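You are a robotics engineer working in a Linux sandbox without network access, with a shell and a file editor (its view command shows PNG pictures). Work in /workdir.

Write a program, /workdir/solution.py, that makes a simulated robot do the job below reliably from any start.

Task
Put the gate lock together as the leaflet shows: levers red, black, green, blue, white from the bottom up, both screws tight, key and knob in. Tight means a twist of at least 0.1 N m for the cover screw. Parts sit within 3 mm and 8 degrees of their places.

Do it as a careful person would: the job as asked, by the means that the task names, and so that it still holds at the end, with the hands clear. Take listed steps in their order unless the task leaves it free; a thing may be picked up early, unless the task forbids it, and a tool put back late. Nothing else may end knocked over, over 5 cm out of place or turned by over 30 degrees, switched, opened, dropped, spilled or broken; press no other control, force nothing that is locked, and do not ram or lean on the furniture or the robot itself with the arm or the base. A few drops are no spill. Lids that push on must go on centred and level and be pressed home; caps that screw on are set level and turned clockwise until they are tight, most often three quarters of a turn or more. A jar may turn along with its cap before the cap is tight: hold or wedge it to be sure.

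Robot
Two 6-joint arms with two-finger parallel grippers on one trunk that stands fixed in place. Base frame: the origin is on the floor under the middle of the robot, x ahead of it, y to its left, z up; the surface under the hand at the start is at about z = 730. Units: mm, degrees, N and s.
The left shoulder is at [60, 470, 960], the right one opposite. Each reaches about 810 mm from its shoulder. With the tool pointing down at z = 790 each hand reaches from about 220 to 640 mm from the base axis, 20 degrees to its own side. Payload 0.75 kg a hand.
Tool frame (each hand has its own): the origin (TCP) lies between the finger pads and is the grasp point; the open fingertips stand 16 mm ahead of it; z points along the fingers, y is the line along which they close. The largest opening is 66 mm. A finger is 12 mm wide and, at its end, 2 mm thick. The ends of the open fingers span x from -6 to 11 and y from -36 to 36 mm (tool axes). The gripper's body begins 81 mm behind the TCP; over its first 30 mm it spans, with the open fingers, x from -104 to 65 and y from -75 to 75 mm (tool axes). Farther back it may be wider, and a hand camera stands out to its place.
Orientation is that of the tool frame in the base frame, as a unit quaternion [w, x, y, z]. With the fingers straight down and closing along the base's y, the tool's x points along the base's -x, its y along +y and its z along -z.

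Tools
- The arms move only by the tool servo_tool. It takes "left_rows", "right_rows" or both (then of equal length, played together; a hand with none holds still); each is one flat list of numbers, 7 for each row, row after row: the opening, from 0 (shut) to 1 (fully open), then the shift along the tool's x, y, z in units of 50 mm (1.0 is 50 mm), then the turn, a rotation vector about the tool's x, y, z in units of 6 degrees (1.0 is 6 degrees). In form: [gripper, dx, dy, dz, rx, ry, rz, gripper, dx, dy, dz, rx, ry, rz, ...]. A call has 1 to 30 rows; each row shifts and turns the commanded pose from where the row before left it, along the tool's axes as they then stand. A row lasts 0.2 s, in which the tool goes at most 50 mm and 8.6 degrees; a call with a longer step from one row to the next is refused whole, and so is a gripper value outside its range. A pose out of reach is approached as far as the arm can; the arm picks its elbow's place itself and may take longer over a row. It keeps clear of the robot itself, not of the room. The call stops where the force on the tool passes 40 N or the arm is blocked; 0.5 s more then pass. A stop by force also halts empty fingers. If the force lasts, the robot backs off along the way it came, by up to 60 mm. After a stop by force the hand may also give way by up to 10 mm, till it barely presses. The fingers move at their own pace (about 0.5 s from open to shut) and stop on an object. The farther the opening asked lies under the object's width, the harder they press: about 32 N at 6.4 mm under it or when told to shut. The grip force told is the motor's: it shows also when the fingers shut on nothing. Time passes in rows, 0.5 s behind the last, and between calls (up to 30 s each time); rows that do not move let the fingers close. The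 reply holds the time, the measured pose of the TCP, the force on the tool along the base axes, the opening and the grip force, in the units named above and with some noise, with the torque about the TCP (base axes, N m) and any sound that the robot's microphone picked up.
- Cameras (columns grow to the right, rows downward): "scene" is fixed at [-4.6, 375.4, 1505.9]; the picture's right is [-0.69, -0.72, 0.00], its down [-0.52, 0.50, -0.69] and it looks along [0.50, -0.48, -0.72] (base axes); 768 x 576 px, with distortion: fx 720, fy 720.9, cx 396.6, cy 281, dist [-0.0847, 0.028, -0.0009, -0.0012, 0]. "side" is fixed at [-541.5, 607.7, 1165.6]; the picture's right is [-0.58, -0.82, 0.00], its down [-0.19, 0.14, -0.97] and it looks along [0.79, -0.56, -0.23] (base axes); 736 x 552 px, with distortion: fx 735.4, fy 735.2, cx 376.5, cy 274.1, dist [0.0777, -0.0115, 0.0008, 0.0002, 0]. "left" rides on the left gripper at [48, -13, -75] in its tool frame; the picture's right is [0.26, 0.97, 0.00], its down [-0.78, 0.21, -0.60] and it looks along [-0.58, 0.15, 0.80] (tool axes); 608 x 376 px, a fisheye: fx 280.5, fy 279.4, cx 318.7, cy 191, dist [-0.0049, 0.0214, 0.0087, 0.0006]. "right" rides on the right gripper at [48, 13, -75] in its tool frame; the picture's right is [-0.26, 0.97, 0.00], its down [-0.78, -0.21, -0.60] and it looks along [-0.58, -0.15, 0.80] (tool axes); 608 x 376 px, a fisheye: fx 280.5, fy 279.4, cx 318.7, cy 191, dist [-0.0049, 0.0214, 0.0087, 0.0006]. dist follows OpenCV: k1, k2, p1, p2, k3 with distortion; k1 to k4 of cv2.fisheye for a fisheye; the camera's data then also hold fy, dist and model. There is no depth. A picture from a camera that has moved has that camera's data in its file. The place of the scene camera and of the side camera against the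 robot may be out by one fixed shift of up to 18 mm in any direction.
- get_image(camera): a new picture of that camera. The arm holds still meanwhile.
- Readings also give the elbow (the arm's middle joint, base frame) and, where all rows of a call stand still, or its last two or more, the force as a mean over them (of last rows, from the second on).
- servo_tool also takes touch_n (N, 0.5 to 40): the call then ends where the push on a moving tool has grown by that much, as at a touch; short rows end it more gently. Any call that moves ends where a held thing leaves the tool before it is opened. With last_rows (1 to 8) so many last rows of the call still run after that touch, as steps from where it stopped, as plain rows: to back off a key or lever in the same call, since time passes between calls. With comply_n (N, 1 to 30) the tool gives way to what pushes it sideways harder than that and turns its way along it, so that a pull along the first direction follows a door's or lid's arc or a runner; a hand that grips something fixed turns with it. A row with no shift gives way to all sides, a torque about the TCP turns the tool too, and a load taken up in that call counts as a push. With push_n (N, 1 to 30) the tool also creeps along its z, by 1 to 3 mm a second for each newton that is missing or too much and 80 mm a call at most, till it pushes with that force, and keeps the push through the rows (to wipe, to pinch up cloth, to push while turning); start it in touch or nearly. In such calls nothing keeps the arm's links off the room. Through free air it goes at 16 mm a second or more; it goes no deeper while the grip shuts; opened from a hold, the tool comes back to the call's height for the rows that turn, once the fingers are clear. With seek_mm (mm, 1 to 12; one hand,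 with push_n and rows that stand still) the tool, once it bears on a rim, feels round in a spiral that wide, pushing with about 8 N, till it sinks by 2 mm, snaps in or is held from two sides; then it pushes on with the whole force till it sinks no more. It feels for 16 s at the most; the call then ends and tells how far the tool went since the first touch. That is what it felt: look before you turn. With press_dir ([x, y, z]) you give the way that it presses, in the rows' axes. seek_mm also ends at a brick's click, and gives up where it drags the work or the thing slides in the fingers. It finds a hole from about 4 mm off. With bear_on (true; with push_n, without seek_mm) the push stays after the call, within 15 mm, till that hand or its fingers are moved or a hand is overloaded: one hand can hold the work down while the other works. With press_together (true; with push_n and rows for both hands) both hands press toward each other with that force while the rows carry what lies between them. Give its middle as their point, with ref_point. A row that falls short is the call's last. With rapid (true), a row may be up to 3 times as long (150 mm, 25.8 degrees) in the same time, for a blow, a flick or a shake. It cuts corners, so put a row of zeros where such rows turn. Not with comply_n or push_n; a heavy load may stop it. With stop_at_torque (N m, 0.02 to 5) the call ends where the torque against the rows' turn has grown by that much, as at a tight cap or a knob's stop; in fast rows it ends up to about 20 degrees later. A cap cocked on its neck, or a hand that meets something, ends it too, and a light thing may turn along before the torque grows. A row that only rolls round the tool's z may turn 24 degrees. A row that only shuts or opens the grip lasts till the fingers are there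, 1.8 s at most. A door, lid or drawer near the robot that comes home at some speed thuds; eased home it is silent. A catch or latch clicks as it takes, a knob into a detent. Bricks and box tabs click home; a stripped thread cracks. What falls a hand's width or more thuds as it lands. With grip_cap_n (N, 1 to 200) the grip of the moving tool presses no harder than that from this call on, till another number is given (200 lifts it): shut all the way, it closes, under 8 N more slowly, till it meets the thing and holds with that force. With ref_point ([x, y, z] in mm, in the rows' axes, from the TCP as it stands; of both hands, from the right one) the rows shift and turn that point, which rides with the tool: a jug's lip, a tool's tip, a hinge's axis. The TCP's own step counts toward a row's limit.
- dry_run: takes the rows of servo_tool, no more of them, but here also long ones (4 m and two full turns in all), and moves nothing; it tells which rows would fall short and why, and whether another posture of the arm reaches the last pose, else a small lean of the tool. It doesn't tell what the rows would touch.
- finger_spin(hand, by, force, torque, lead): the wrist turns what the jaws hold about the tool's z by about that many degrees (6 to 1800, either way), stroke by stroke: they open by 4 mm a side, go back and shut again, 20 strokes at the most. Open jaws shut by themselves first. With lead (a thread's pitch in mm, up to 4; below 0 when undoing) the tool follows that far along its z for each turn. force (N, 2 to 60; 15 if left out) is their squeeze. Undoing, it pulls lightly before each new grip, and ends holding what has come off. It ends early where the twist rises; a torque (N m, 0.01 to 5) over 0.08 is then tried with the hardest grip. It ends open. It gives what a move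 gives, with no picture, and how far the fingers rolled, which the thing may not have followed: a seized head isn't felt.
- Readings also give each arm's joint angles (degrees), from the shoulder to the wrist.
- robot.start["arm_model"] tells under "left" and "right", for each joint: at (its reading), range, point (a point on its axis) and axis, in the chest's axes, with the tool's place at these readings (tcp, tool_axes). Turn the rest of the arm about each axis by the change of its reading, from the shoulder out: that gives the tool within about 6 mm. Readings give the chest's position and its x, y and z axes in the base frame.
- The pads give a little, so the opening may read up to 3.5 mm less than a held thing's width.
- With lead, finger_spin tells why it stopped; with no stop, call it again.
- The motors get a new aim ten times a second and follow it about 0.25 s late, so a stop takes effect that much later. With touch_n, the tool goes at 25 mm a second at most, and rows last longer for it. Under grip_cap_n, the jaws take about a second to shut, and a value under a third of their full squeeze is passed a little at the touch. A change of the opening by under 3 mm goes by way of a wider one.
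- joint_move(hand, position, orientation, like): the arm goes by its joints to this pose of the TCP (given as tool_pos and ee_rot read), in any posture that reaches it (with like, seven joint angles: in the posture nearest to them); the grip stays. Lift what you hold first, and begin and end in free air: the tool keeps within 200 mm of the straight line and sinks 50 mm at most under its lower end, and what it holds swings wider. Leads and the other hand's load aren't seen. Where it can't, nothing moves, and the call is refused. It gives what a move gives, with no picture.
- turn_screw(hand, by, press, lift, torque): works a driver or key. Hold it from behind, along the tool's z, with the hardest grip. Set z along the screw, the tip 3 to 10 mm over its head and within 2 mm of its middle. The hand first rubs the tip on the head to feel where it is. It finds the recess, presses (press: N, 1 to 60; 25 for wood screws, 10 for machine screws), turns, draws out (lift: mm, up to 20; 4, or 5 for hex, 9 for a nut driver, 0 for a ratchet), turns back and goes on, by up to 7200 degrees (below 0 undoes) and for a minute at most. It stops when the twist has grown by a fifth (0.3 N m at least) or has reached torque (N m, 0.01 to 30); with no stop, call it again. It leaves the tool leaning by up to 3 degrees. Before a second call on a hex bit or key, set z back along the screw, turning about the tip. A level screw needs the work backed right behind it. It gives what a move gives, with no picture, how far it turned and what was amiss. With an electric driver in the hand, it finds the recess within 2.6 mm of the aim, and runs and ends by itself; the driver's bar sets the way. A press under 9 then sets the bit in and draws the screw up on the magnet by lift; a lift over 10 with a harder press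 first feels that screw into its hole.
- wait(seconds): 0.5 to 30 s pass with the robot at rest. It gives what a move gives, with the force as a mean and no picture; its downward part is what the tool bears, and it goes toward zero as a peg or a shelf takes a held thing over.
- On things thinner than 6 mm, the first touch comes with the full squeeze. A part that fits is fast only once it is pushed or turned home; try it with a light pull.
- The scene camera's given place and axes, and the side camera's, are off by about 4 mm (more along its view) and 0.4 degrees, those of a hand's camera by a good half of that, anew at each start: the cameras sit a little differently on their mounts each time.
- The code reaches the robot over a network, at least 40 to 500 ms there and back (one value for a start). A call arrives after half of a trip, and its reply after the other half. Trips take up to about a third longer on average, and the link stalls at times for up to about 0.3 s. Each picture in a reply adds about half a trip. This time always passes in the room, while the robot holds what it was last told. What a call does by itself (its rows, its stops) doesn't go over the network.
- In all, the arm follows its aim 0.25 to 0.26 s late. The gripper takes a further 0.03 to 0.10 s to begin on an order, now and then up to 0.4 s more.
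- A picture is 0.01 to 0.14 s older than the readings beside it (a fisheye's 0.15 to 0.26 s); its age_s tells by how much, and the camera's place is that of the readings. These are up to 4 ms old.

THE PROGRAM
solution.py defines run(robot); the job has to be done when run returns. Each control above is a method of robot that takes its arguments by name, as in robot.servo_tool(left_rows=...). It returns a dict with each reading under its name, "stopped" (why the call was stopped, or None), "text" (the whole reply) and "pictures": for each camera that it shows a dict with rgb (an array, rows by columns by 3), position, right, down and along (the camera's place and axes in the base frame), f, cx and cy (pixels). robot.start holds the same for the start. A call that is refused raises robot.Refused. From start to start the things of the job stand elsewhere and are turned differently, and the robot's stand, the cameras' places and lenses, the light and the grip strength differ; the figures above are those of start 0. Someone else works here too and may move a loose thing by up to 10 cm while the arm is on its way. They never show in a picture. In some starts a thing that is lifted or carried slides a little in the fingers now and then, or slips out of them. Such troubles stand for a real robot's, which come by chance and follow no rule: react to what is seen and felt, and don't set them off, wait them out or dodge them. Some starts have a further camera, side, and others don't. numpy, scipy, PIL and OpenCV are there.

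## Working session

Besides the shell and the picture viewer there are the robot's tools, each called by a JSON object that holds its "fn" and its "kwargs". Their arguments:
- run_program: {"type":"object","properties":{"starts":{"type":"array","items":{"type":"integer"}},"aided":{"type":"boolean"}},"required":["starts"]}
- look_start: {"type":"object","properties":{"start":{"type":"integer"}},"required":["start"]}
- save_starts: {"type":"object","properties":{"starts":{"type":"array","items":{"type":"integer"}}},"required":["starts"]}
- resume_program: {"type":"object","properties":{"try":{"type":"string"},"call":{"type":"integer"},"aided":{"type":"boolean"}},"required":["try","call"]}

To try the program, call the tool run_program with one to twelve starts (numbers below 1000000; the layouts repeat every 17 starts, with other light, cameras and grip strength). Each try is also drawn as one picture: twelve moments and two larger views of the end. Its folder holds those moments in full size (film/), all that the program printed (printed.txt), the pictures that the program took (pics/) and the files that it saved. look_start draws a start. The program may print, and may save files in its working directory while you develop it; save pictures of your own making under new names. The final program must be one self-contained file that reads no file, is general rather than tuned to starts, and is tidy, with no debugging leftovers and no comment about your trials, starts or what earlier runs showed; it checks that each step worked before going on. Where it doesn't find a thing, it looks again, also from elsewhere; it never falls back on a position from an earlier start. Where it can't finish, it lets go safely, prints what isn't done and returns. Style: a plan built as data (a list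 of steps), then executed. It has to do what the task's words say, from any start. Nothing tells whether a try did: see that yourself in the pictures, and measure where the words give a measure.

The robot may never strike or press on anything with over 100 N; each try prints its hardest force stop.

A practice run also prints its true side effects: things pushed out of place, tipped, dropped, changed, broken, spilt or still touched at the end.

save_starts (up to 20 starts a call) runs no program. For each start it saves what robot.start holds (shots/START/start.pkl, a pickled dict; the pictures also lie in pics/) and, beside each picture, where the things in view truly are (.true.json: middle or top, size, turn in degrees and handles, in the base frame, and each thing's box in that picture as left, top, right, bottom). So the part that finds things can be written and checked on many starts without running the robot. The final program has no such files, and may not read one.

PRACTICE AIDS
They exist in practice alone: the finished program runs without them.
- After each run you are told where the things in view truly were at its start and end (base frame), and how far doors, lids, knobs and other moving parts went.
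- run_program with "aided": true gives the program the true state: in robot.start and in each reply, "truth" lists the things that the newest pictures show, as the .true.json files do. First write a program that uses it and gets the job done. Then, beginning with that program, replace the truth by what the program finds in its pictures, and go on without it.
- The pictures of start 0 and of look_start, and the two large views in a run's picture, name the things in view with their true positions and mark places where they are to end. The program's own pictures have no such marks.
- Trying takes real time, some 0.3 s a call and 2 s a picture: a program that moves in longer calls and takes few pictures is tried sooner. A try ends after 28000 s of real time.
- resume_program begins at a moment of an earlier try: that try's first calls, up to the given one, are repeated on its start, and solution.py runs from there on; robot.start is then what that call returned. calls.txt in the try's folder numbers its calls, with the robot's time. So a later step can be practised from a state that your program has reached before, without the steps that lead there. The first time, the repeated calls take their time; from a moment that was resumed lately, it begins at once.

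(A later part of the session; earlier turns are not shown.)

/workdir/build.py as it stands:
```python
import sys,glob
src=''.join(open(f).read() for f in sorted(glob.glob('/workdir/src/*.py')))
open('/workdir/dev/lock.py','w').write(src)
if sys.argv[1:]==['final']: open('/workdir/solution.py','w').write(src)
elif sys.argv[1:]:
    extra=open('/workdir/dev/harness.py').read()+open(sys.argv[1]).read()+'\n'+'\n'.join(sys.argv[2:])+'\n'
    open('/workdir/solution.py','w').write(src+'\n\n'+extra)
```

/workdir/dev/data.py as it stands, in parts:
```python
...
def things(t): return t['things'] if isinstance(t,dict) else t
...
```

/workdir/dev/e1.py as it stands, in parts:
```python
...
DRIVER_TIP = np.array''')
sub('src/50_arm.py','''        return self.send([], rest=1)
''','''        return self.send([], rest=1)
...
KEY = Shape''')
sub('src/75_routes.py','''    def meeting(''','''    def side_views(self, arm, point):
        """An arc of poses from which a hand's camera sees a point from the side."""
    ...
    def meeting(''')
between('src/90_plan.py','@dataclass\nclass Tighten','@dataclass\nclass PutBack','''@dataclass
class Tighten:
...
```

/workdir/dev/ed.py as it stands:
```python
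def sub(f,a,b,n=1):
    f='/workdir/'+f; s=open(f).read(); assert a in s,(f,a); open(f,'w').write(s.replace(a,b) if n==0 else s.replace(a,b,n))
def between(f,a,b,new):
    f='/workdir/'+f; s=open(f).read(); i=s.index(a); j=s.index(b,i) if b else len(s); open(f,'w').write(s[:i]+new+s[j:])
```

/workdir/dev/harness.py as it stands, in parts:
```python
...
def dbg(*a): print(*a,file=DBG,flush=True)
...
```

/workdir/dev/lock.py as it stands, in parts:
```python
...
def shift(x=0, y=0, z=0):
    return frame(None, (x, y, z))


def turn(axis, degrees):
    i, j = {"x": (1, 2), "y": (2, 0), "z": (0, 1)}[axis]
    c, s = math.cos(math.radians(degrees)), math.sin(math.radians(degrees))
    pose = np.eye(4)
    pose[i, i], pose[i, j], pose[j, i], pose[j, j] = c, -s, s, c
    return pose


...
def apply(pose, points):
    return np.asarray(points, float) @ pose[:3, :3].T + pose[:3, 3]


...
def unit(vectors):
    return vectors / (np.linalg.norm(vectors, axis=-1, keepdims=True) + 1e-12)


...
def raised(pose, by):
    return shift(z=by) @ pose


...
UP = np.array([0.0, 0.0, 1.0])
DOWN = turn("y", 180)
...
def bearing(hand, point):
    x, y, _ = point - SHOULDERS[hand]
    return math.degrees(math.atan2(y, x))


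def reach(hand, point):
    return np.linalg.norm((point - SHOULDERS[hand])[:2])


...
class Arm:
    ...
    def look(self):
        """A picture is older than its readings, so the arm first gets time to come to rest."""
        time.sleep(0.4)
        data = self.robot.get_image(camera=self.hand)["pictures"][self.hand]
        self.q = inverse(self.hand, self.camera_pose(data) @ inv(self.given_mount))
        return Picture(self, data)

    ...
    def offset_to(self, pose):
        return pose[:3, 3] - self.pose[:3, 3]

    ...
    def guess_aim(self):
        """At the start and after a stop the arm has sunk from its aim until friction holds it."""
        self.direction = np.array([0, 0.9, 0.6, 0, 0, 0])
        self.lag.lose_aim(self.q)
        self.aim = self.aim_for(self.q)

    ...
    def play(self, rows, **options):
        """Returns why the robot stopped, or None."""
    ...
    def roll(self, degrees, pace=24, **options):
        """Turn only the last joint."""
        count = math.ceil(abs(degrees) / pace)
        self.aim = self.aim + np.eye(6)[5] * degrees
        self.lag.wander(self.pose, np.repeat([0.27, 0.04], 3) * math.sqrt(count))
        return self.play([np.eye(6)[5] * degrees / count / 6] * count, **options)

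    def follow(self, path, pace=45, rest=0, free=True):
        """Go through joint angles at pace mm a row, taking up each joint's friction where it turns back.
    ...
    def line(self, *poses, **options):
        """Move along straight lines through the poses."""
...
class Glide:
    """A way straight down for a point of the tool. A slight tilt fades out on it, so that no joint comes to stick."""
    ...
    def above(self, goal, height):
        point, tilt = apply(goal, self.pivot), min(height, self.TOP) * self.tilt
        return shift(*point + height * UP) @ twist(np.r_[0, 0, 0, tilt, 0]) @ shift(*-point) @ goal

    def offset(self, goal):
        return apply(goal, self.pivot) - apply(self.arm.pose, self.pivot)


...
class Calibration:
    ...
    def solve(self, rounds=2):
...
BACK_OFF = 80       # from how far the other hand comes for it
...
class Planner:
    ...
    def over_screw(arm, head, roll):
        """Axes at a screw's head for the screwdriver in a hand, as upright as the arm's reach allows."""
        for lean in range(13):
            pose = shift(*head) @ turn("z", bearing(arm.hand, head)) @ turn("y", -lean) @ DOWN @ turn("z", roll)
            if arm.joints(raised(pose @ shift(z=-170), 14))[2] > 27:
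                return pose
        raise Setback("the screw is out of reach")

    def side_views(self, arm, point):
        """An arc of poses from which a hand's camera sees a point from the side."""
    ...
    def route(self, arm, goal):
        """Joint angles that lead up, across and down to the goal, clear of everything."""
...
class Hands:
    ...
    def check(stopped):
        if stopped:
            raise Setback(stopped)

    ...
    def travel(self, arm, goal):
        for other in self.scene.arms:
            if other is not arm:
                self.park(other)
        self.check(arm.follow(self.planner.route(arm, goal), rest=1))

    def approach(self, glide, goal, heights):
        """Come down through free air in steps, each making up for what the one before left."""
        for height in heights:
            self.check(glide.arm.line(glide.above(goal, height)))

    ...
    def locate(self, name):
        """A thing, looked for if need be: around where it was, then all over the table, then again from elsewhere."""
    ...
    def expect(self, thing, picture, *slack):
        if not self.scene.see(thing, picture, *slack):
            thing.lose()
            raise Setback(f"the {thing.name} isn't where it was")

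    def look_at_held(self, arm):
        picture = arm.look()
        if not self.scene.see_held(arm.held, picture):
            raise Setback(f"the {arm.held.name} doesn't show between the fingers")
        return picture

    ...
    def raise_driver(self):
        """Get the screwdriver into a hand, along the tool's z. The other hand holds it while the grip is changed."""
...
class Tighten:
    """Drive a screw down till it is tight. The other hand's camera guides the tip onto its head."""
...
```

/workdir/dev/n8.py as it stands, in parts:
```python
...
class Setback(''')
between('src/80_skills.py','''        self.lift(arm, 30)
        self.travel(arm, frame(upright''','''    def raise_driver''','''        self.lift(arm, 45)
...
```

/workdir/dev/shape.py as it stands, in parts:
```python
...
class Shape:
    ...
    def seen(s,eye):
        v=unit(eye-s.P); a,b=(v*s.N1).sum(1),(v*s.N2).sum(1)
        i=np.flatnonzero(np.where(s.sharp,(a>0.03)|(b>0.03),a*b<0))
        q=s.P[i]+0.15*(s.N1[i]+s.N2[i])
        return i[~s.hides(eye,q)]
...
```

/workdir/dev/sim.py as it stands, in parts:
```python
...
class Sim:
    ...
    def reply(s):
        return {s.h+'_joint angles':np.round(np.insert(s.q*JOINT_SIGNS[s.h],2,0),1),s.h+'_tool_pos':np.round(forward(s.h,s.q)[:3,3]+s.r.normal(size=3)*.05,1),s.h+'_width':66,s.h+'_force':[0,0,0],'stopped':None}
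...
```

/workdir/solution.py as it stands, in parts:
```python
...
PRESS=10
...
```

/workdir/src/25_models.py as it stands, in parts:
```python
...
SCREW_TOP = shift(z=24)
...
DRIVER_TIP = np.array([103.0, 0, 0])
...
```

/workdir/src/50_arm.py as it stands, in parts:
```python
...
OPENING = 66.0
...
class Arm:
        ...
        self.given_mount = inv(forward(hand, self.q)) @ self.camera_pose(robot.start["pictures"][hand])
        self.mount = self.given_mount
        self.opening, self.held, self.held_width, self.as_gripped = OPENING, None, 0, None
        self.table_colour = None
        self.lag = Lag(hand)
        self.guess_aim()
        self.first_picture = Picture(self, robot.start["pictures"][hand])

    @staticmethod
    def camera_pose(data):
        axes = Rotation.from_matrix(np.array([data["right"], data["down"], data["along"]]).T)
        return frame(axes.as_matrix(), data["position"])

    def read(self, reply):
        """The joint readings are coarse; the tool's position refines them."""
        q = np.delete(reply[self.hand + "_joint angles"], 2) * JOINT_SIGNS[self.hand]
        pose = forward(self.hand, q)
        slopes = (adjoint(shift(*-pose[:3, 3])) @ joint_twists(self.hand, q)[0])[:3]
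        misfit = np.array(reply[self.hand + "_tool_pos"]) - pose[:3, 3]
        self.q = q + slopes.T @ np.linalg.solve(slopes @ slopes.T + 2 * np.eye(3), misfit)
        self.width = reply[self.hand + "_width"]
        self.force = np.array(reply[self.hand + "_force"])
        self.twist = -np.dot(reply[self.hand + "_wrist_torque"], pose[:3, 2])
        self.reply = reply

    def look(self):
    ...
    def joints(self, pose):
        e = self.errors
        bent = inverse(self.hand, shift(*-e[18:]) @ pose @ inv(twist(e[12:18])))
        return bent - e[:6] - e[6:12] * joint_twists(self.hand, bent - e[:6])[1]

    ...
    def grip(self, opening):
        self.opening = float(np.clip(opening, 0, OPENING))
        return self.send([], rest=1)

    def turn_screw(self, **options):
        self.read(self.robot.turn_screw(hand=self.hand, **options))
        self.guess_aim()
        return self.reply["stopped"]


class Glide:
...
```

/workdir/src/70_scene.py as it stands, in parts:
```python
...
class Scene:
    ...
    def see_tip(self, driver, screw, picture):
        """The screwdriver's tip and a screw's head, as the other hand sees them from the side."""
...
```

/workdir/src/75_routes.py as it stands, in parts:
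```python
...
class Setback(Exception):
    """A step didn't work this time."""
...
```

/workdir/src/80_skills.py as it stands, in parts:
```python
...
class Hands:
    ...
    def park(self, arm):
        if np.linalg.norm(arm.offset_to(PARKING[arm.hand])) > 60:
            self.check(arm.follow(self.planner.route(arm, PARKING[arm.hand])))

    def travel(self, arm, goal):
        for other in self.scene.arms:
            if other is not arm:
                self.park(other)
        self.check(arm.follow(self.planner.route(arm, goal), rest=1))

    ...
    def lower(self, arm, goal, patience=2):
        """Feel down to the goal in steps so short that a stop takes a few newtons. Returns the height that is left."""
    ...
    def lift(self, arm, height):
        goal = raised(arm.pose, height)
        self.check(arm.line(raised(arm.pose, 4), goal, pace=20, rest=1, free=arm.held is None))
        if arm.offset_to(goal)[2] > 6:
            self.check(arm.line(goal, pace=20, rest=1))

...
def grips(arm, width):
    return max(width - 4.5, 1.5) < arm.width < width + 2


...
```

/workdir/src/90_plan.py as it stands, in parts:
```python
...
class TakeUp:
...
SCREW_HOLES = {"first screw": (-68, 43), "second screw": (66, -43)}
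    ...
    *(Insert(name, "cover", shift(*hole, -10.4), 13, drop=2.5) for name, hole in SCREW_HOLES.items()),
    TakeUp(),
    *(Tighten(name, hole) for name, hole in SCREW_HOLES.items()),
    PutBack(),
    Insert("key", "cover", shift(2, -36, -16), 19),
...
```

```bash
cd /workdir; sed -n '/STEP 15/,$p' runs/057_start69/dbg.txt | cut -c1-260 | head -120
```

```text
STEP 15 tighten the first screw call 168 t 288.3 wall 89
   #24 c169 DRIVER 0.49/292 [-0.04  0.21  1.14 -0.37 -1.14 -0.1 ]
   #25 c169 DRIVER 0.50/303 [ 0.03  0.23 -0.52 -0.51 -0.69  0.04]
  tip right [[ -2.34   1.22 171.19]
 [  1.01   0.12   2.22]]
  MOVED cross screwdriver [388.0, 8.0, 938.0] [397.0, -18.0, 901.0] 88.0 77.0
   #26 c172 DRIVER 0.52/315 [-0.06  0.08  1.36 -0.36 -0.94 -0.02]
   #27 c172 DRIVER 0.51/311 [-0.12  0.06  1.51 -0.36 -1.02 -0.16]
   #28 c172 COVER 0.83/432 [ 0.74  0.28 -0.17  0.05 -0.08 -0.18]
   #29 c172 COVER 0.83/433 [ 0.74  0.28 -0.17  0.05 -0.08 -0.18]
  approach 0 [ 0.9  -0.8   0.22] [ 0.1  -0.11  0.07]
  MOVED cross screwdriver [397.0, -18.0, 901.0] [397.0, -14.0, 880.0] 77.0 61.0
   #30 c179 SHANK 0.56/232 [ 1.25  0.27 -0.48  0.   -0.17  0.38]
   #31 c179 SCREW 0.70/54 [-0.54 -0.06  0.16 -0.03 -0.04 -0.  ]
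  seen [ 0.82 -0.57  0.    1.43] [ 0.77 -1.41  4.8 ] [393.26 -12.29 772.92]
   #32 c181 SHANK 0.68/277 [-0.17  2.56  0.53  0.    0.25 -0.11]
   #33 c181 SCREW 0.67/48 [-0.08 -0.27  0.39 -0.01 -0.03 -0.  ]
  seen [ 0.91  0.42 -0.   -0.02] [-0.59  1.22  6.03] [393.33 -12.79 773.15]
  miss [ 0.69 -1.52  0.  ] [ 0.9  -0.8   0.22] [0. 0. 0.]
  approach 0 [-0.52 -0.07 -0.79] [-0.09 -0.04  0.02]
   #34 c186 SHANK 0.63/257 [ 0.56  0.35 -0.15 -0.    0.19  0.01]
   #35 c186 SCREW 0.61/44 [-0.04 -0.22  0.33 -0.02 -0.02 -0.  ]
  seen [ 0.91  0.42 -0.   -0.07] [-0.47  0.85  4.31] [393.4  -12.79 773.1 ]
   #36 c188 SHANK 0.55/224 [ 1.4  -0.42  1.79  0.   -0.06  0.34]
   #37 c188 SCREW 0.64/47 [-0.46 -0.16  0.2  -0.01 -0.04 -0.  ]
  seen [ 0.82 -0.57  0.    0.31] [1.49 1.61 3.67] [393.22 -12.41 772.96]
  miss [ 0.11 -0.38  0.  ] [-0.52 -0.07 -0.79] [-0.21 -0.73  0.  ]
  !! turn_screw 190 the bit has left its recess ['turned: 27.0', 'stopped: the bit has left its recess']
  turned [50.22 51.19 32.92  5.31 95.93 25.3 ] 0.015255581025761829 [-4.  -4.  -2.7]
  MOVED cross screwdriver [397.0, -13.0, 879.0] [403.0, -16.0, 894.0] 63.0 169.0
   #38 c192 DRIVER 0.44/294 [ 0.71 -0.08  0.49 -0.28  6.96  0.1 ]
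   #39 c192 DRIVER 0.48/319 [ 1.22  0.21 -0.92 -0.54  7.92 -0.35]
  tip [ 20.18   0.69 169.86]
  TRUE 15 first screw [array([  65.8,  -43.5,   31. , -121. ]), array([-67.8,  43.6,  31. , -56. ])]
STEP 16 tighten the second screw call 192 t 348.0 wall 184
   #40 c193 DRIVER 0.49/322 [ 0.05  0.1  -0.28 -0.41  1.38 -0.05]
   #41 c193 DRIVER 0.49/326 [ 0.1   0.1  -0.29 -0.45  1.45 -0.19]
  tip right [[ 23.95   1.86 169.12]
 [ -0.58  -0.16   1.92]]
  MOVED cross screwdriver [403.0, -16.0, 894.0] [379.0, 52.0, 898.0] 169.0 96.0
   #42 c196 DRIVER 0.45/296 [ 0.06  0.14  0.29 -0.4   1.5   0.03]
   #43 c196 DRIVER 0.45/293 [-0.    0.15  0.47 -0.44  1.61 -0.11]
  meet [45.   25.51 88.11 49.67 41.75 43.89] [-25.14  35.15  87.26 -67.88  80.08 -89.2 ] [ -11.06    2.46   -0.    -20.53 -116.4   116.4 ]
   #44 c198 DRIVER 0.54/375 [ 0.49 -3.02  0.61  0.    0.19  0.43]
   #45 c198 DRIVER 0.61/418 [-0.44 -7.68  0.47 -0.   -0.22 -1.47]
  near 35 [ -0.27   0.78 -34.49   0.08  -0.39  -0.31]
   #46 c200 DRIVER 0.52/381 [ 0.45  3.92 -0.53  0.    0.46  1.32]
   #47 c200 DRIVER 0.53/390 [ 0.87  4.75 -0.46  0.01  0.1   3.42]
  near 8 [-0.31 -1.26 -6.69  0.2   0.1   0.02]
   #48 c202 DRIVER 0.49/343 [ 0.47  2.05 -0.12  0.   -0.08  0.69]
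   #49 c202 DRIVER 0.49/339 [ 0.57  2.11 -0.13  0.   -0.23  1.3 ]
  near 0 [ 2.15 -0.56 -1.74  0.11  0.1   0.2 ]
  grip left 0 -> 21.4 29.0
  grip right 51.5 -> 51.5 0.1
   #50 c207 DRIVER 0.49/311 [ 0.9   0.62 -0.31  0.31 -1.36  0.66]
   #51 c207 DRIVER 0.51/322 [ 0.83  0.49 -0.79  0.86 -2.15  1.03]
  tip left [[-108.08   -0.41  -38.21]
 [  49.19    1.1    23.64]]
  MOVED cross screwdriver [380.0, 51.0, 900.0] [380.0, 9.0, 933.0] 95.0 116.0
   #52 c210 DRIVER 0.53/333 [ 0.68  0.59 -0.3   0.28 -1.83  0.66]
   #53 c210 DRIVER 0.54/338 [ 0.52  0.51 -0.36  0.92 -2.33  1.03]
  meet [ -46.55   26.1    88.51  -47.64   39.85 -135.52] [21.01 37.41 76.12 70.89 88.88 -3.7 ] [-68.   0.   0.   0.  90.   0.]
   #54 c212 DRIVER 0.49/185 [-3.86  2.22 -0.21 -0.    0.45 -2.53]
   #55 c212 DRIVER 0.53/195 [-5.51  2.14 -0.49 -0.    0.34 -2.71]
  near 35 [ -1.     0.68 -35.21  -0.12   0.06  -0.2 ]
   #56 c214 DRIVER 0.49/208 [-0.07  0.68 -0.57 -0.    0.47  0.05]
   #57 c214 DRIVER 0.49/215 [-0.01  0.68 -0.58 -0.    0.53  0.06]
  near 8 [ 0.63  0.8  -6.6   0.04  0.21 -0.16]
   #58 c216 DRIVER 0.49/250 [ 0.7   0.21  0.28  0.01 -0.35  0.42]
   #59 c216 DRIVER 0.49/248 [ 0.73  0.23  0.31  0.01 -0.39  0.45]
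  near 0 [-0.88 -0.65 -0.57  0.05 -0.24  0.25]
  grip right 0 -> 31.5 28.8
  grip left 41.4 -> 41.7 0.1
   #60 c221 DRIVER 0.51/295 [ 0.98  0.31  0.05 -0.02 -1.27 -0.18]
   #61 c221 DRIVER 0.51/295 [ 1.01  0.3   0.02 -0.02 -1.27 -0.65]
  tip right [[ -1.4    0.39 171.75]
 [  1.67   0.32   2.78]]
  MOVED cross screwdriver [380.0, 9.0, 935.0] [322.0, -155.0, 902.0] 116.0 102.0
   #62 c224 DRIVER 0.47/283 [ 0.56 -0.02  0.8  -0.44 -0.52  0.06]
   #63 c224 DRIVER 0.49/285 [ 1.09  0.34 -0.06 -0.06 -1.31 -0.35]
   #64 c224 COVER 0.85/548 [-0.28 -0.03 -0.17 -0.03  0.03  0.08]
   #65 c224 COVER 0.85/548 [-0.29 -0.03 -0.18 -0.03  0.03  0.09]
  approach 0 [-0.79 -0.59 -0.32] [-0.2   0.2   0.09]
  MOVED cross screwdriver [322.0, -155.0, 902.0] [318.0, -151.0, 880.0] 102.0 58.0
   #66 c231 SHANK 0.60/253 [ 0.03  0.83  3.94  0.    0.14 -0.39]
   #67 c231 SCREW 0.75/52 [ 0.67  0.26 -0.98 -0.01  0.   -0.  ]
  seen [ 0.95 -0.31  0.    0.01] [0.76 2.33 6.66] [ 313.53 -150.46  771.81]
   #68 c233 SHANK 0.73/301 [-0.71  3.21  2.05  0.    0.23 -0.22]
   #69 c233 SCREW 0.72/50 [ 0.88  0.2  -0.93 -0.   -0.02 -0.  ]
  seen [ 0.98  0.21 -0.   -1.93] [-2.46  2.22  7.37] [ 313.7  -150.34  771.87]
  miss [-1.18 -3.66  0.  ] [-0.79 -0.59 -0.32] [0. 0. 0.]
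  approach 0 [-0.9   0.06 -0.41] [-0.2  -0.03 -0.09]
  MOVED cross screwdriver [318.0, -151.0, 879.0] [319.0, -147.0, 880.0] 58.0 57.0
   #70 c238 SHANK 0.69/292 [-0.79  2.15  2.45  0.    0.19 -0.25]
   #71 c238 SCREW 0.71/48 [ 0.96  0.16 -1.14  0.02 -0.02 -0.  ]
  seen [ 0.98  0.21 -0.   -0.  ] [-1.21  5.56  7.56] [ 313.79 -150.31  771.65]
   #72 c240 SHANK 0.64/271 [-1.05  0.57  4.63  0.    0.24 -0.4 ]
   #73 c240 SCREW 0.71/49 [ 0.69  0.02 -1.02 -0.02 -0.02  0.  ]
  seen [ 0.95 -0.31  0.   -0.62] [1.47 6.58 7.7 ] [ 313.71 -150.61  771.78]
  miss [-0.27  1.21  0.  ] [-0.9   0.06 -0.41] [-0.39 -3.07  0.  ]
  approach 0 [-0.27  0.27 -0.81] [-0.18  0.06  0.03]
   #74 c245 SHANK 0.56/235 [ 0.28  1.03  3.98  0.    0.14 -0.36]
   #75 c245 SCREW 0.70/48 [ 0.69 -0.01 -0.96 -0.   -0.01  0.  ]
  seen [ 0.95 -0.31  0.   -1.04] [0.67 5.45 5.9 ] [ 313.74 -150.63  771.84]
   #76 c247 SHANK 0.69/297 [-0.66  3.42  1.7   0.    0.25 -0.22]
   #77 c247 SCREW 0.73/50 [ 0.74  0.33 -1.04  0.02 -0.01 -0.  ]
  seen [ 0.97  0.24 -0.   -1.17] [-2.39  4.87  6.93] [ 313.52 -150.36  771.75]
  miss [-1.16 -0.19  0.  ] [-0.27  0.27 -0.81] [ 0.25 -1.92  0.  ]
  approach 0 [-0.34 -0.41  0.  ] [ 0.16  0.23 -0.03]
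   #78 c252 SHANK 0.71/305 [-0.7   3.32  2.41  0.    0.26 -0.25]
   #79 c252 SCREW 0.67/46 [ 1.12  0.24 -1.22 -0.01 -0.01 -0.  ]
  seen [ 0.97  0.24 -0.   -0.16] [-1.38  4.92  7.94] [ 313.84 -150.14  771.57]
   #80 c254 SHANK 0.62/260 [-0.23  0.94  3.56  0.    0.21 -0.24]
   #81 c254 SCREW 0.79/55 [ 0.84 -0.15 -0.86 -0.02  0.01 -0.  ]
  seen [ 0.95 -0.3   0.   -0.39] [1.11 4.82 7.11] [ 313.93 -150.61  771.93]
  miss [-0.27  0.43  0.  ] [-0.34 -0.41  0.  ] [-0.64 -2.38  0.  ]
  !! turn_screw 256 the bit has slid off the head ['turned: 18.0', 'stopped: the bit has slid off the head']
  turned [ 61.4    5.38 118.44 -29.59  42.23  70.  ] 0.03195875049174077 [ 0.7 -1.  -3. ]
  MOVED cross screwdriver [318.0, -148.0, 879.0] [351.0, -138.0, 890.0] 54.0 15.0
   #82 c258 DRIVER 0.39/177 [-0.16  0.22 -0.25 -0.11 -7.56  0.01]
```

```bash
cd /workdir/dev; cat > x17.py <<'E'
def trun(self,hands):
    cover, screw = hands.locate("cover"), hands.scene.things[self.part]
    driver = hands.raise_driver(); arm = driver.holder; watcher=hands.arms['left']
    bias=np.zeros(3); S=320
    def goal():
        head = (screw.pose @ SCREW_TOP)[:3, 3]
        return hands.planner.over_screw(arm, head - bias, -S/2) @ shift(*-apply(driver.local, DRIVER_TIP))
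    glide = Glide(arm, goal(), driver.local @ shift(*DRIVER_TIP))
    hands.travel(arm, glide.above(goal(), 26))
    hands.expect(cover, hands.look_at_held(arm))
    arc = hands.planner.side_views(watcher, (screw.pose @ SCREW_TOP)[:3, 3])
    hands.check(watcher.follow(hands.planner.route(watcher, arc[0] @ shift(z=-BACK_OFF))))
    hands.check(watcher.line(arc[0], rest=1))
    def one(tag):
        picture = watcher.look(); seen = hands.scene.see_tip(driver, screw, picture)
        if not seen: dbg('  unseen',tag); return None
        across = unit(np.cross(UP, seen[1] - picture.eye))
        dbg('  seen',tag, round(across@(seen[0]-seen[1]),2), seen[0] - seen[1], seen[1],[(x['centre'],x['yaw']) for x in ROBOT.last if x['name']=='cover screw' and np.linalg.norm(np.array(x['centre'])-seen[1])<30])
        return np.r_[across, across @ (seen[0] - seen[1])]
    def two(tag):
        a=one(tag); hands.check(watcher.line(*arc[1:], rest=1)); arc.reverse(); b=one(tag)
        rows=np.array([a,b]); return np.r_[np.linalg.solve(rows[:, :2], rows[:, 3]), 0]
    for k in range(STROKES):
        for _ in range(3):
            hands.approach(glide, goal(), (16, 11, 7, 3))
            miss=two('aim'); dbg('  miss', miss, -glide.offset(goal()), bias)
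            bias = bias + miss + glide.offset(goal()) * (1, 1, 0)
            if np.linalg.norm(miss) < 1.2: break
        hands.check(arm.line(shift(*-0.0*miss)@raised(arm.pose,-5), free=False))
        dbg('  touch', -glide.offset(goal()),arm.force); one('touch')
        hands.check(arm.play([np.zeros(6)] * 4, push_n=PRESS))
        dbg('  pushed', -glide.offset(goal()), arm.force); one('pushed')
        q = arm.q[5]; p0=arm.pose
        stopped = arm.roll(S, 24, push_n=PRESS)
        dbg('  rolled', round(arm.q[5] - q), arm.twist, arm.force, -arm.offset_to(p0),apply(arm.pose,(0,0,171))-apply(p0,(0,0,171)))
        one('rolled')
        arm.guess_aim()
        hands.check(arm.line(raised(arm.pose, 20)))
        hands.check(arm.roll(-S / 2 - arm.q[5]))
        before=apply(driver.local,DRIVER_TIP); hands.look_at_held(arm); dbg('  tip',before,apply(driver.local,DRIVER_TIP))
    hands.check(watcher.line(arc[0] @ shift(z=-BACK_OFF)))
Tighten.run=trun
E
cd ..; python3 build.py dev/x17.py "STEPS=[14,15,16]" "LIMIT=20" "ATTEMPTS=1" "FAILS=3" "PRESS=6" "STROKES=3" "RESUME='/workdir/runs/047_start69/ck14.pkl'"
```

```text
(no output)
```

{"fn": "resume_program", "kwargs": {"try": "047_start69", "call": 132, "aided": true}}

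```text
start 69: the program ran to its end; ended at 435 s after 124 calls; force stops 0; side effects: none; picture: runs/058_start69/film.png
truly, at the start (base frame, mm): lock case middle [408.0, -64.0, 748.0], turned -86.0 degrees; dead bolt middle [362.0, -250.0, 742.0], turned 89.0 degrees; brass ward ring middle [570.0, 152.0, 734.0], turned 164.0 degrees; red-marked lock lever middle [447.0, 190.0, 746.0], turned -90.0 degrees; black-marked lock lever middle [293.0, 190.0, 746.0], turned -90.0 degrees; green-marked lock lever middle [500.0, 190.0, 746.0], turned -90.0 degrees; blue-marked lock lever middle [344.0, 190.0, 746.0], turned -90.0 degrees; white-marked lock lever middle [394.0, 190.0, 746.0], turned -90.0 degrees; bevelled latch middle [276.0, -320.0, 742.0], turned 64.0 degrees; brass follower middle [427.0, 281.0, 743.0], turned 91.0 degrees; lock cover plate middle [517.0, -306.0, 751.0], turned -88.0 degrees; gate key middle [527.0, -33.0, 779.0], turned -92.0 degrees; brass door knob middle [556.0, -79.0, 767.0], turned 178.0 degrees; cover screw middle [269.0, 35.0, 742.0], turned -116.0 degrees; cover screw middle [254.0, 125.0, 742.0], turned -74.0 degrees; lever rest middle [395.0, 190.0, 737.0], turned -90.0 degrees
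truly, at the end (base frame, mm): lock case middle [356.0, -83.0, 748.0], turned -88.0 degrees; dead bolt middle [362.0, -250.0, 742.0], turned 89.0 degrees; brass ward ring middle [570.0, 152.0, 734.0], turned 164.0 degrees; red-marked lock lever middle [447.0, 190.0, 746.0], turned -90.0 degrees; black-marked lock lever middle [293.0, 190.0, 746.0], turned -90.0 degrees; green-marked lock lever middle [500.0, 190.0, 746.0], turned -90.0 degrees; blue-marked lock lever middle [344.0, 190.0, 746.0], turned -90.0 degrees; white-marked lock lever middle [394.0, 190.0, 746.0], turned -90.0 degrees; bevelled latch middle [276.0, -320.0, 742.0], turned 64.0 degrees; lock cover plate middle [357.0, -83.0, 767.0], turned -88.0 degrees; gate key middle [527.0, -33.0, 779.0], turned -92.0 degrees; brass door knob middle [556.0, -79.0, 767.0], turned 178.0 degrees; cover screw middle [316.0, -151.0, 761.0], turned -122.0 degrees; cover screw middle [396.0, -13.0, 759.0], turned 165.0 degrees; lever rest middle [395.0, 190.0, 737.0], turned -90.0 degrees; cover rest middle [517.0, -305.0, 737.0], turned -88.0 degrees
tighten the second screw: stopped in row 7 (left hand): the arm was blocked (hand on the other arm); the commanded pose is now the measured one
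FAILED 16 from call 239
end 256 435.2
cpu 11 MB 134
```

```bash
cd /workdir; sed -n '/STEP 15/,$p' runs/058_start69/dbg.txt | grep -v "^   #\|MOVED" | cut -c1-200 | head -120
```

```text
STEP 15 tighten the first screw call 169 t 290.5 wall 91
  tip right [[ -1.8    1.86 170.35]
 [  1.12   0.11   1.39]]
  approach 3 [ 1.07 -0.46  0.04] [ 0.01  0.13 -0.16]
  seen aim 0.49 [-1.79  1.87  3.88] [393.79 -12.07 772.02] [([395.0, -13.0, 761.0], -56.0)]
  seen aim -3.07 [-0.99 -3.9   3.27] [393.92 -11.56 771.93] [([395.0, -13.0, 761.0], -56.0)]
  miss [ 3.37 -1.78  0.  ] [ 1.07 -0.46  3.04] [0. 0. 0.]
  approach 3 [ 0.67 -0.44 -1.06] [-0.    0.09 -0.1 ]
  seen aim -0.65 [-5.42 -3.37  0.02] [395.07 -11.01 774.22] [([395.0, -13.0, 761.0], -56.0)]
  seen aim -0.28 [-5.47  3.53  0.32] [395.13 -12.65 774.06] [([395.0, -13.0, 761.0], -56.0)]
  miss [ 0.32 -0.57  0.  ] [ 0.67 -0.44  1.94] [ 2.31 -1.32  0.  ]
  touch [-0.34  0.14 -0.78] [3.7 6.4 1.6]
  seen touch -0.2 [-6.18  4.14 -2.17] [395.04 -12.7  774.09] [([395.0, -13.0, 761.0], -56.0)]
  pushed [ 2.38  1.2  -0.86] [3.6 4.2 6. ]
  seen pushed -0.11 [-5.88  4.04 -2.31] [395.03 -12.73 773.96] [([395.0, -13.0, 761.0], -54.0)]
  roll 320  0.028 159 31.3 [0.9 3.  7. ] before [([315.0, -151.0, 761.0], -121.0), ([395.0, -13.0, 761.0], -54.0)]
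  rolled 320 0.028290003013162347 [0.9 3.  7. ] [ 1.72 -1.74 -2.79] [ 3.19 -0.85 -2.74]
  seen rolled 0.17 [ 0.85 -0.4  -4.56] [394.78 -12.55 773.46] [([395.0, -13.0, 760.0], -11.0)]
  tip [ -3.36   0.89 171.81] [ -9.43  -5.09 170.1 ]
  approach 3 [-0.47 -0.29  1.06] [ 0.03  0.18 -0.01]
  seen aim 2.4 [-3.67  5.55  3.98] [394.78 -12.5  773.46] [([395.0, -13.0, 760.0], -12.0)]
  seen aim 1.66 [-5.58 -0.9   6.26] [393.52 -11.68 771.1 ] [([395.0, -13.0, 760.0], -12.0)]
  miss [0.92 2.3  0.  ] [-0.47 -0.29  4.06] [ 1.96 -1.45  0.  ]
  approach 3 [0.2  0.5  0.15] [-0.17 -0.09  0.15]
  seen aim 0.16 [-6.53 -3.07  5.29] [393.4  -11.58 771.13] [([395.0, -13.0, 760.0], -12.0)]
  seen aim 0.73 [-4.53  4.1   2.79] [394.84 -12.48 773.49] [([395.0, -13.0, 760.0], -12.0)]
  miss [0.6  0.47 0.  ] [0.2  0.5  3.15] [3.34 1.14 0.  ]
  touch [ 0.71  0.28 -1.05] [ 2.8  4.3 -0.7]
  seen touch -0.13 [-5.01  3.39 -0.86] [394.88 -12.44 773.5 ] [([395.0, -13.0, 760.0], -12.0)]
  pushed [ 2.34  2.38 -1.15] [3.5 4.4 5. ]
  seen pushed -0.2 [-4.65  3.05 -1.08] [394.94 -12.4  773.45] [([395.0, -13.0, 760.0], -12.0)]
  roll 320  0.027 158 31.7 [-1.  -2.4  0.3] before [([316.0, -151.0, 761.0], -121.0), ([395.0, -13.0, 760.0], -12.0)]
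  rolled 320 0.026632118423392248 [-1.  -2.4  0.3] [-1.56  0.52 -2.29] [ 0.66  2.28 -2.22]
  seen rolled -0.1 [ 0.13 -0.22 -4.36] [394.46 -12.27 772.82] [([395.0, -13.0, 759.0], 75.0)]
  tip [ -9.43  -5.09 170.1 ] [ -9.45  -9.76 168.73]
  approach 3 [ 0.56 -0.09  0.03] [-0.09  0.23 -0.09]
  seen aim 0.23 [-4.65  3.57  3.44] [394.64 -12.24 772.8 ] [([395.0, -13.0, 759.0], 75.0)]
  seen aim -0.01 [-6.55 -3.17  5.5 ] [393.25 -11.69 770.72] [([395.0, -13.0, 759.0], 75.0)]
  miss [0.24 0.11 0.  ] [ 0.56 -0.09  3.03] [3.74 1.11 0.  ]
  touch [-0.8   0.53 -1.28] [4.7 6.  0.2]
  seen touch 0.35 [-8.61 -3.75 -1.13] [394.48 -11.33 772.93] [([395.0, -13.0, 759.0], 75.0)]
  pushed [ 1.14  2.87 -1.47] [2.9 5.6 4.7]
  seen pushed 0.4 [-6.68 -2.78 -2.34] [394.5  -11.25 773.  ] [([395.0, -13.0, 759.0], 75.0)]
  roll 320  -0.004 158 31.7 [-3.2 -2.2 -1.5] before [([316.0, -151.0, 761.0], -121.0), ([395.0, -13.0, 759.0], 75.0)]
  rolled 320 -0.0038166337740961863 [-3.2 -2.2 -1.5] [-1.45  0.55 -4.7 ] [-0.12  1.55 -4.66]
  seen rolled -0.11 [-5.46 -2.75 -5.98] [394.23 -11.45 772.43] [([395.0, -13.0, 759.0], 165.0)]
  tip [ -9.45  -9.76 168.73] [ -5.39 -12.14 165.63]
  TRUE 15 first screw [array([  65.9,  -42.5,   31. , -121. ]), array([-67.8,  43.6,  29. , 165. ])]
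STEP 16 tighten the second screw call 239 t 396.3 wall 244
  tip right [[ -4.79 -12.59 165.75]
 [  1.09   1.01  -2.6 ]]
  !! servo_tool 241 stopped in row 7 (left hand): the arm was blocked (hand on the other arm); the commanded pose is now the measured one ['left hand out of reach, approached as far as the arm can: ro
  SETBACK 241 stopped in row 7 (left hand): the arm was blocked (hand on the other arm); the commanded pose is now the measured one
  TRUE 16 second screw [array([  65.9,  -42.5,   31. , -121. ]), array([-67.8,  43.6,  29. , 165. ])]
  lower [-1.09  3.28  3.95] [-0.9  0.4 15. ]
  lower [-0.59 -0.38 -1.79] [ 0.6 -0.9  3.7]
  grip right 42 -> 42.5 0.0
```

```bash
cd /workdir; sed -n '/^class Tighten/,/^class Withdraw/p' dev/src_bak2/90_plan.py; grep -n "def stance" -A22 dev/src_bak2/75_routes.py; grep -n "STEP 1[34]" -A70 runs/046_start55/dbg.txt | grep -v "   #" | cut -c1-200 | sed -n 1,110p
```

```text
class Tighten:
    """Turn a screw down with the fingers: by long rolls of the wrist, then by short strokes till it is tight."""
    part: str
    hole: tuple
    THREAD, ROLL, OPEN, TIGHT = 2160, 315, 21, 0.12

    def __str__(self):
        return f"tighten the {self.part}"

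    def run(self, hands):
        cover, screw = hands.locate("cover"), hands.scene.things[self.part]
        hole = (*self.hole, 2.6)
        arm, lean = hands.planner.stance(apply(cover.pose, hole))

        def stance(roll, aside):
            """The fingertips on the cover, with the screw so far aside from the wrist's axis."""
            head = apply(cover.pose, hole) + UP * lean / 10
            return (shift(*head) @ turn("z", bearing(arm.hand, head)) @ turn("y", -lean) @ DOWN
                    @ turn("z", roll) @ shift(-aside, 0, -16))

        def stroke(degrees, aside, height, **options):
            """Pinch the head, roll and let go. Returns why the roll fell short, or None."""
            hands.check(arm.roll(arm.joints(stance(-degrees / 2, aside))[5] - arm.q[5]))
            hands.expect(cover, arm.look())
            goal = stance(-degrees / 2, aside)
            hands.approach(Glide(arm, goal), goal, (13, 8.5, 4.5))
            hands.lower(arm, raised(goal, height), 1)
            arm.grip(0)
            stopped = arm.roll(degrees, **options) if grips(arm, 11) else "missed"
            arm.grip(self.OPEN)
            hands.check(arm.line(raised(arm.pose, 17)))
            return stopped

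        arm.opening = self.OPEN
        hands.travel(arm, raised(stance(0, 0), 25))
        while screw.turned < self.THREAD:
            screw.turned += self.ROLL / (2 if stroke(self.ROLL, 0, 2 - 5 * screw.turned / self.THREAD) else 1)
        tight = 0
        for _ in range(16):
            tight += "torque" in (stroke(60, 2.5, -4, pace=6, stop_at_torque=self.TIGHT) or "")
            if tight == 3:
                screw.local = shift(*self.hole, -16.9)
                return hands.lift(arm, 25)
        raise Setback(f"the {self.part} doesn't come tight")


@dataclass
class Withdraw:
132:    def stance(self, head):
133-        """The hand that can stand most upright over a screw's head, and its lean."""
134-        for lean in range(2, 33):
135-            for arm in sorted(self.scene.arms, key=lambda arm: reach(arm.hand, head)):
136-                pose = shift(*head) @ turn("z", bearing(arm.hand, head)) @ turn("y", -lean) @ DOWN @ shift(z=-16)
137-                if arm.joints(pose)[2] > 34:
138-                    return arm, lean
139-        raise Setback("the screw is out of reach")
140-
141-    def route(self, arm, goal):
142-        """Joint angles that lead up, across and down to the goal, clear of everything."""
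143-        points = hand_points(arm.width)[::3]
144-        if arm.held is not None:
145-            points = np.r_[points, apply(arm.held.local, arm.held.shape.points[::12])]
146-        solids, ends = self.scene.obstacles(arm.held), (arm.pose, goal)
147-        lows = [apply(pose, points)[:, 2].min() for pose in ends]
148-        for height in range(50, 200, 15):
149-            tops = [raised(pose, max(0, TABLE + height - low)) for pose, low in zip(ends, lows)]
150-            across = np.linspace(*(arm.joints(pose) for pose in tops), 14)
151-            if all(self.scene.clearance(apply(arm.true_pose(q), points), solids, 15) > 14 for q in across):
152-                break
153-        up, down = ([arm.joints(raised(pose, by)) for by in np.arange(0, top[2, 3] - pose[2, 3], 30)]
154-                    for pose, top in zip(ends, tops))
423:STEP 13 tighten the first screw call 325 t 453.6
424-  stance left 2 593
427-  approach 4.5 [-0.15  0.47 -0.21] [-0.04  0.13 -0.18]
428-  lower [-0.01  0.01 -0.18] [-4.2  5.3 -0.1]
429-  grip left 0 -> 9.8 23.9
430-  roll 315 None  -0.014 156 9.8 [0.2 0.8 5. ] [([450.0, 25.0, 761.0], -29.0)]
431-  grip left 21 -> 21.0 0.0
434-  approach 4.5 [-0.77 -0.86 -0.28] [0.01 0.02 0.  ]
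435-  lower [ 0.52  0.66 -1.05] [-4.   3.7 -0.2]
436-  grip left 0 -> 9.8 23.7
437-  roll 315 None  0.023 156 9.8 [ 0.5 -0.7  8.1] [([451.0, 25.0, 760.0], 18.0)]
438-  grip left 21 -> 20.7 0.0
441-  approach 4.5 [ 0.66  0.62 -0.96] [0.12 0.12 0.15]
442-  lower [ 0.74 -0.44 -0.28] [-4.1  5.9  0.7]
443-  grip left 0 -> 9.9 23.7
444-  roll 315 None  0.007 156 9.9 [-2.2  1.5  7.3] [([450.0, 25.0, 759.0], 65.0)]
445-  grip left 21 -> 20.9 0.0
448-  approach 4.5 [0.31 0.56 0.11] [ 0.32 -0.09  0.07]
449-  lower [ 0.58 -0.55  0.45] [-3.6  4.   1. ]
450-  grip left 0 -> 10.0 23.8
451-  roll 315 None  0.055 156 9.5 [-1.1  1.3  0.6] [([450.0, 25.0, 758.0], 113.0)]
452-  grip left 21 -> 20.8 0.0
455-  approach 4.5 [ 0.7   0.62 -0.27] [ 0.3   0.04 -0.02]
456-  lower [-0.01 -0.52  0.75] [-4.6  4.8 -0.3]
457-  grip left 0 -> 9.6 24.1
458-  roll 315 None  -0.018 156 9.5 [-1.3  2.6  0.7] [([450.0, 25.0, 758.0], 170.0)]
459-  grip left 21 -> 20.8 0.0
462-  approach 4.5 [-0.74  1.24 -0.66] [ 0.13 -0.03 -0.03]
463-  lower [ 1.11 -1.35  1.7 ] [-4.   6.2  4.4]
464-  grip left 0 -> 9.8 23.6
465-  roll 315 None  0.007 156 9.7 [ 2.6 -2.3  1.7] [([450.0, 25.0, 757.0], -136.0)]
466-  grip left 21 -> 20.1 0.1
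469-  approach 4.5 [-0.33  0.53  0.3 ] [0.   0.2  0.05]
470-  lower [ 0.42 -0.59  2.63] [ 3.7 -6.2  0.2]
471-  grip left 0 -> 9.6 23.7
472-  roll 315 None  0.075 155 9.6 [ 0.4 -0.6  0.1] [([452.0, 24.0, 756.0], -92.0)]
473-  grip left 21 -> 21.1 0.1
476-  approach 4.5 [ 0.15  0.94 -2.27] [0.03 0.14 0.12]
477-  lower [ 0.35 -0.05  3.95] [-1.8  1.1 14.4]
478-  grip left 0 -> 9.6 24.3
479-  !! servo_tool 407 stopped in row 3 (left hand): the torque grew by the amount asked; the commanded pose is now the measured one ["left joints allow a turn about the tool's z of: [190.0, -150.0]"
480-  roll 60 0.12 stopped in row 3 (left hand): the torque grew by the amount  -0.027 -22 9.6 [-1.9  3.7 -0.8] [([451.0, 24.0, 755.0], -38.0)]
481-  grip left 21 -> 20.8 0.1
484-  approach 4.5 [-0.64  1.12 -2.9 ] [-0.18  0.27 -0.07]
485-  lower [ 0.54 -0.71  3.72] [-5.5  6.2  6.6]
486-  grip left 0 -> 9.1 24.2
487-  !! servo_tool 418 stopped in row 3 (left hand): the torque grew by the amount asked; the commanded pose is now the measured one ["left joints allow a turn about the tool's z of: [200.0, -150.0]"
488-  roll 60 0.12 stopped in row 3 (left hand): the torque grew by the amount  -0.036 -25 9.1 [-2.4  3.6 -0.4] [([451.0, 24.0, 755.0], -39.0)]
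489-  grip left 21 -> 21.0 0.0
492-  approach 4.5 [-0.07 -0.63 -1.53] [-0.21 -0.05  0.01]
493-  lower [ 0.28 -0.75  3.58] [-3.4  4.3 12. ]
--
499:STEP 14 put the second screw in call 432 t 595.7
500-  move left lean 28 w 11 cost 2.5 True [543.32 322.45 730.04] [ 377.38 -118.1   748.69]
503-  approach 5 [0.32 1.34 0.02] [-0.04  0.1   0.12]
504-  lower [-0.16 -0.46  0.42] [-1.6  1.8  0.4]
505-  reach [-0.16 -0.46  0.42]
506-  grip left 0 -> 9.9 23.9
509-  move left lean 28 w 11 cost 1.0 True [542.64 321.9  774.82] [ 377.38 -118.1   748.69]
514-  aim [ 1.47 -0.49 35.95 -1.98 -2.51 30.8 ]
515-  approach 15 [-0.45  1.19 -1.48] [-0.14  0.38 -0.19]
520-  aim [-0.97 -0.44 24.3  -1.97 -1.86 30.16]
521-  approach 5 [ 0.28 -0.19  0.69] [-0.24 -0.13 -0.11]
522-  lineup [0.5  0.48 0.65] [-2.2  4.7  0.5] [-63.  59.  48.   7.  46. -10.]
523-  lower [ 0.19 -0.52 -0.47] [-5.1  8.8  4. ]
524-  lower [ 0.19 -0.52 -0.47] [-5.1  8.8  4. ]
525-  grip left 21 -> 20.6 0.2
530-  seated second screw True [ 0.56 -0.73  0.01  0.01 -0.    0.02]
531-  TRUE 14 second screw [array([-67.5,  43. ,  25. , -45. ]), array([  66.5,  -43. ,   31. , -173. ])]
532-STEP 15 tighten the second screw call 454 t 623.2
533-  stance right 2 474
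536-  approach 4.5 [-0.88  0.77 -0.06] [0.13 0.27 0.04]
537-  lower [-0.4   0.6  -0.68] [-1.7 -1.9  0.3]
538-  grip right 0 -> 9.8 24.2
539-  roll 315 None  -0.005 157 9.8 [-3.5 -3.6  2.2] [([451.0, 24.0, 755.0], -45.0), ([377.0, -117.0, 761.0], -173.0)]
540-  grip right 21 -> 20.6 0.0
543-  approach 4.5 [-0.22  0.73  0.74] [-0.23  0.17  0.11]
544-  lower [ 0.91 -1.04  0.55] [-2.  -1.7  1.4]
545-  grip right 0 -> 9.7 23.4
546-  roll 315 None  0.015 157 9.7 [-1.3 -2.1  1.7] [([452.0, 24.0, 755.0], -45.0), ([377.0, -116.0, 760.0], -125.0)]
547-  grip right 21 -> 21.0 0.1
550-  approach 4.5 [ 1.2  -0.12  0.31] [-0.09  0.   -0.14]
551-  lower [-0.36 -0.44  0.24] [-1.7 -3.1  1.3]
552-  grip right 0 -> 9.8 24.1
553-  roll 315 None  0.003 157 9.8 [-2.4 -0.8  1.2] [([452.0, 24.0, 755.0], -45.0), ([377.0, -116.0, 759.0], -81.0)]
554-  grip right 21 -> 20.3 0.1
557-  approach 4.5 [-0.12  0.63 -0.71] [-0.07 -0.02 -0.02]
558-  lower [0.27 0.8  0.98] [-3.2 -4.1  3.7]
559-  grip right 0 -> 9.8 24.0
560-  roll 315 None  0.013 157 9.7 [-0.3  0.   1.6] [([452.0, 25.0, 755.0], -45.0), ([377.0, -116.0, 758.0], -34.0)]
561-  grip right 21 -> 20.8 0.0
564-  approach 4.5 [-0.16  0.53  0.1 ] [ 0.    0.12 -0.21]
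565-  lower [0.6  0.39 1.52] [-0.2 -1.  11. ]
566-  grip right 0 -> 10.0 24.3
567-  roll 315 None  -0.02 157 9.9 [-0.6 -0.8  5.3] [([452.0, 25.0, 755.0], -45.0), ([377.0, -116.0, 758.0], 15.0)]
568-  grip right 21 -> 20.2 0.0
```

```bash
cd /workdir/dev; cat > e3.py <<'E'
from ed import *
sub('src/75_routes.py','''    @staticmethod
    def over_screw(arm, head, roll):
        """Axes at a screw's head for the screwdriver in a hand, as upright as the arm's reach allows."""
        for lean in range(13):
            pose = shift(*head) @ turn("z", bearing(arm.hand, head)) @ turn("y", -lean) @ DOWN @ turn("z", roll)
            if arm.joints(raised(pose @ shift(z=-170), 14))[2] > 27:
                return pose
        raise Setback("the screw is out of reach")
''','''    @staticmethod
    def stance(arms, head, length):
        """The hand that can stand most upright with its TCP so far over a screw's head, and its axes there."""
        for lean in range(25):
            for arm in sorted(arms, key=lambda arm: reach(arm.hand, head)):
                axes = turn("z", bearing(arm.hand, head)) @ turn("y", -lean) @ DOWN
                if arm.joints(shift(*head + 14 * UP) @ axes @ shift(z=-length))[2] > 27:
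                    return arm, axes
        raise Setback("the screw is out of reach")
''')
sub('src/50_arm.py','''
    def turn_screw(self, **options):
        self.read(self.robot.turn_screw(hand=self.hand, **options))
        self.guess_aim()
        return self.reply["stopped"]
''','')
between('src/90_plan.py','@dataclass\nclass TakeUp','@dataclass\nclass PutBack','''@dataclass
class RunDown:
    """Turn a screw down to its seat with the fingertips."""
    part: str
    hole: tuple
    THREAD, STROKE, OPEN = 2160, 315, 21

    def __str__(self):
        return f"run the {self.part} down"

    def run(self, hands):
        cover, screw = hands.locate("cover"), hands.scene.things[self.part]
        arm, axes = hands.planner.stance(hands.scene.arms, apply(cover.pose, (*self.hole, 0)), 20)

        def pinch():
            """The fingertips just above the cover, with the screw on the wrist's axis."""
            height = max(4.6 - 5 * screw.turned / self.THREAD, 1)
            return shift(*apply(cover.pose, (*self.hole, height))) @ axes @ turn("z", -self.STROKE / 2) @ shift(z=-16)

        arm.opening = self.OPEN
        hands.travel(arm, raised(pinch(), 25))
        for _ in range(10):
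            hands.expect(cover, arm.look())
            hands.approach(Glide(arm, pinch()), pinch(), (14, 9, 4.5))
            hands.lower(arm, pinch(), 1)
            arm.grip(0)
            if grips(arm, 11):
                hands.check(arm.roll(self.STROKE))
                screw.turned += self.STROKE
            arm.grip(self.OPEN)
            hands.check(arm.line(raised(arm.pose, 18)))
            screw.local = shift(*self.hole, -10.4 - min(screw.turned, self.THREAD) / 360)
            if screw.turned > self.THREAD:
                return hands.lift(arm, 25)
            hands.check(arm.roll(arm.joints(pinch())[5] - arm.q[5]))
        raise Setback(f"the fingers miss the {self.part}")


@dataclass
class Tighten:
    """Tighten a screw with the screwdriver. The other hand's camera guides the tip into the recess."""
    part: str
    STROKE, PRESS = 320, 8

    def __str__(self):
        return f"tighten the {self.part}"

    def run(self, hands):
        cover, screw = hands.locate("cover"), hands.scene.things[self.part]
        driver = hands.raise_driver()
        arm = driver.holder
        self.aim(hands, arm, cover, screw)
        hands.check(arm.line(raised(arm.pose, -5), free=False))
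        p0 = arm.pose
        hands.check(arm.play([np.zeros(6)] * 4, push_n=self.PRESS))
        dbg('  pushed', arm.twist, arm.force, -arm.offset_to(p0))
        stopped = arm.roll(self.STROKE - 40, 12, push_n=self.PRESS, stop_at_torque=0.15)
        dbg('  rolled', arm.q[5], arm.twist, arm.force, -arm.offset_to(p0))
        for _ in range(10):
            arm.play([np.eye(6)[5] * 2 / 6] * 2 + [np.zeros(6)] * 2, push_n=self.PRESS)
            dbg('  more', arm.q[5], arm.twist, arm.force, -arm.offset_to(p0))
            if arm.twist > 0.45:
                break
        arm.guess_aim()
        hands.lift(arm, 25)
        hands.look_at_held(arm)
        dbg('  tip', apply(driver.local, DRIVER_TIP))

    def aim(self, hands, arm, cover, screw):
        """Bring the tip to just above the recess."""
        driver, watcher = arm.held, next(other for other in hands.scene.arms if other is not arm)
        axes = hands.planner.stance([arm], head_of(screw), 170)[1] @ turn("z", -self.STROKE / 2)
        bias = np.zeros(3)

        def goal():
            return shift(*head_of(screw) - bias) @ axes @ shift(*-apply(driver.local, DRIVER_TIP))

        glide = Glide(arm, goal(), driver.local @ shift(*DRIVER_TIP))
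        hands.travel(arm, glide.above(goal(), 26))
        hands.expect(cover, hands.look_at_held(arm))
        arc = hands.planner.side_views(watcher, head_of(screw))
        watcher.opening = OPENING
        hands.check(watcher.follow(hands.planner.route(watcher, arc[0] @ shift(z=-BACK_OFF))))
        hands.check(watcher.line(arc[0], rest=1))
        for _ in range(4):
            hands.approach(glide, goal(), (16, 11, 7, 3))
            rows = []
            for last in (False, True):
                picture = watcher.look()
                seen = hands.scene.see_tip(driver, screw, picture)
                if seen:
                    across = unit(np.cross(UP, seen[1] - picture.eye))
                    rows.append(np.r_[across, across @ (seen[0] - seen[1])])
                    dbg('  seen', rows[-1], seen[0] - seen[1], seen[1])
                if not last:
                    hands.check(watcher.line(*arc[1:], rest=1))
                    arc.reverse()
            if len(rows) < 2:
                raise Setback("the tip doesn't show over the screw")
            rows = np.array(rows)
            miss = np.r_[np.linalg.solve(rows[:, :2], rows[:, 3]), 0]
            dbg('  miss', miss, -glide.offset(goal()), bias)
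            if np.linalg.norm(miss) < 1.1:
                break
            bias = bias + miss + glide.offset(goal()) * (1, 1, 0)
        hands.check(watcher.line(arc[0] @ shift(z=-BACK_OFF)))


def head_of(screw):
    return (screw.pose @ SCREW_TOP)[:3, 3]


''')
sub('src/90_plan.py','''    TakeUp(),
    *(Tighten(name, hole) for name, hole in SCREW_HOLES.items()),
''','''    *(RunDown(name, hole) for name, hole in SCREW_HOLES.items()),
    *(Tighten(name) for name in SCREW_HOLES),
''')
sub('src/80_skills.py','''        for other in self.scene.arms:
            if other is not arm:
                self.park(other)''','''        for other in self.scene.arms:
            if other is not arm:
                self.park(other)''')
E
python3 e3.py; cd ..; python3 build.py dev/x0.py "STEPS=[14,15,16,17]" "LIMIT=20" "ATTEMPTS=1" "FAILS=3" "RESUME='/workdir/runs/047_start69/ck14.pkl'"
```

```text
(no output)
```

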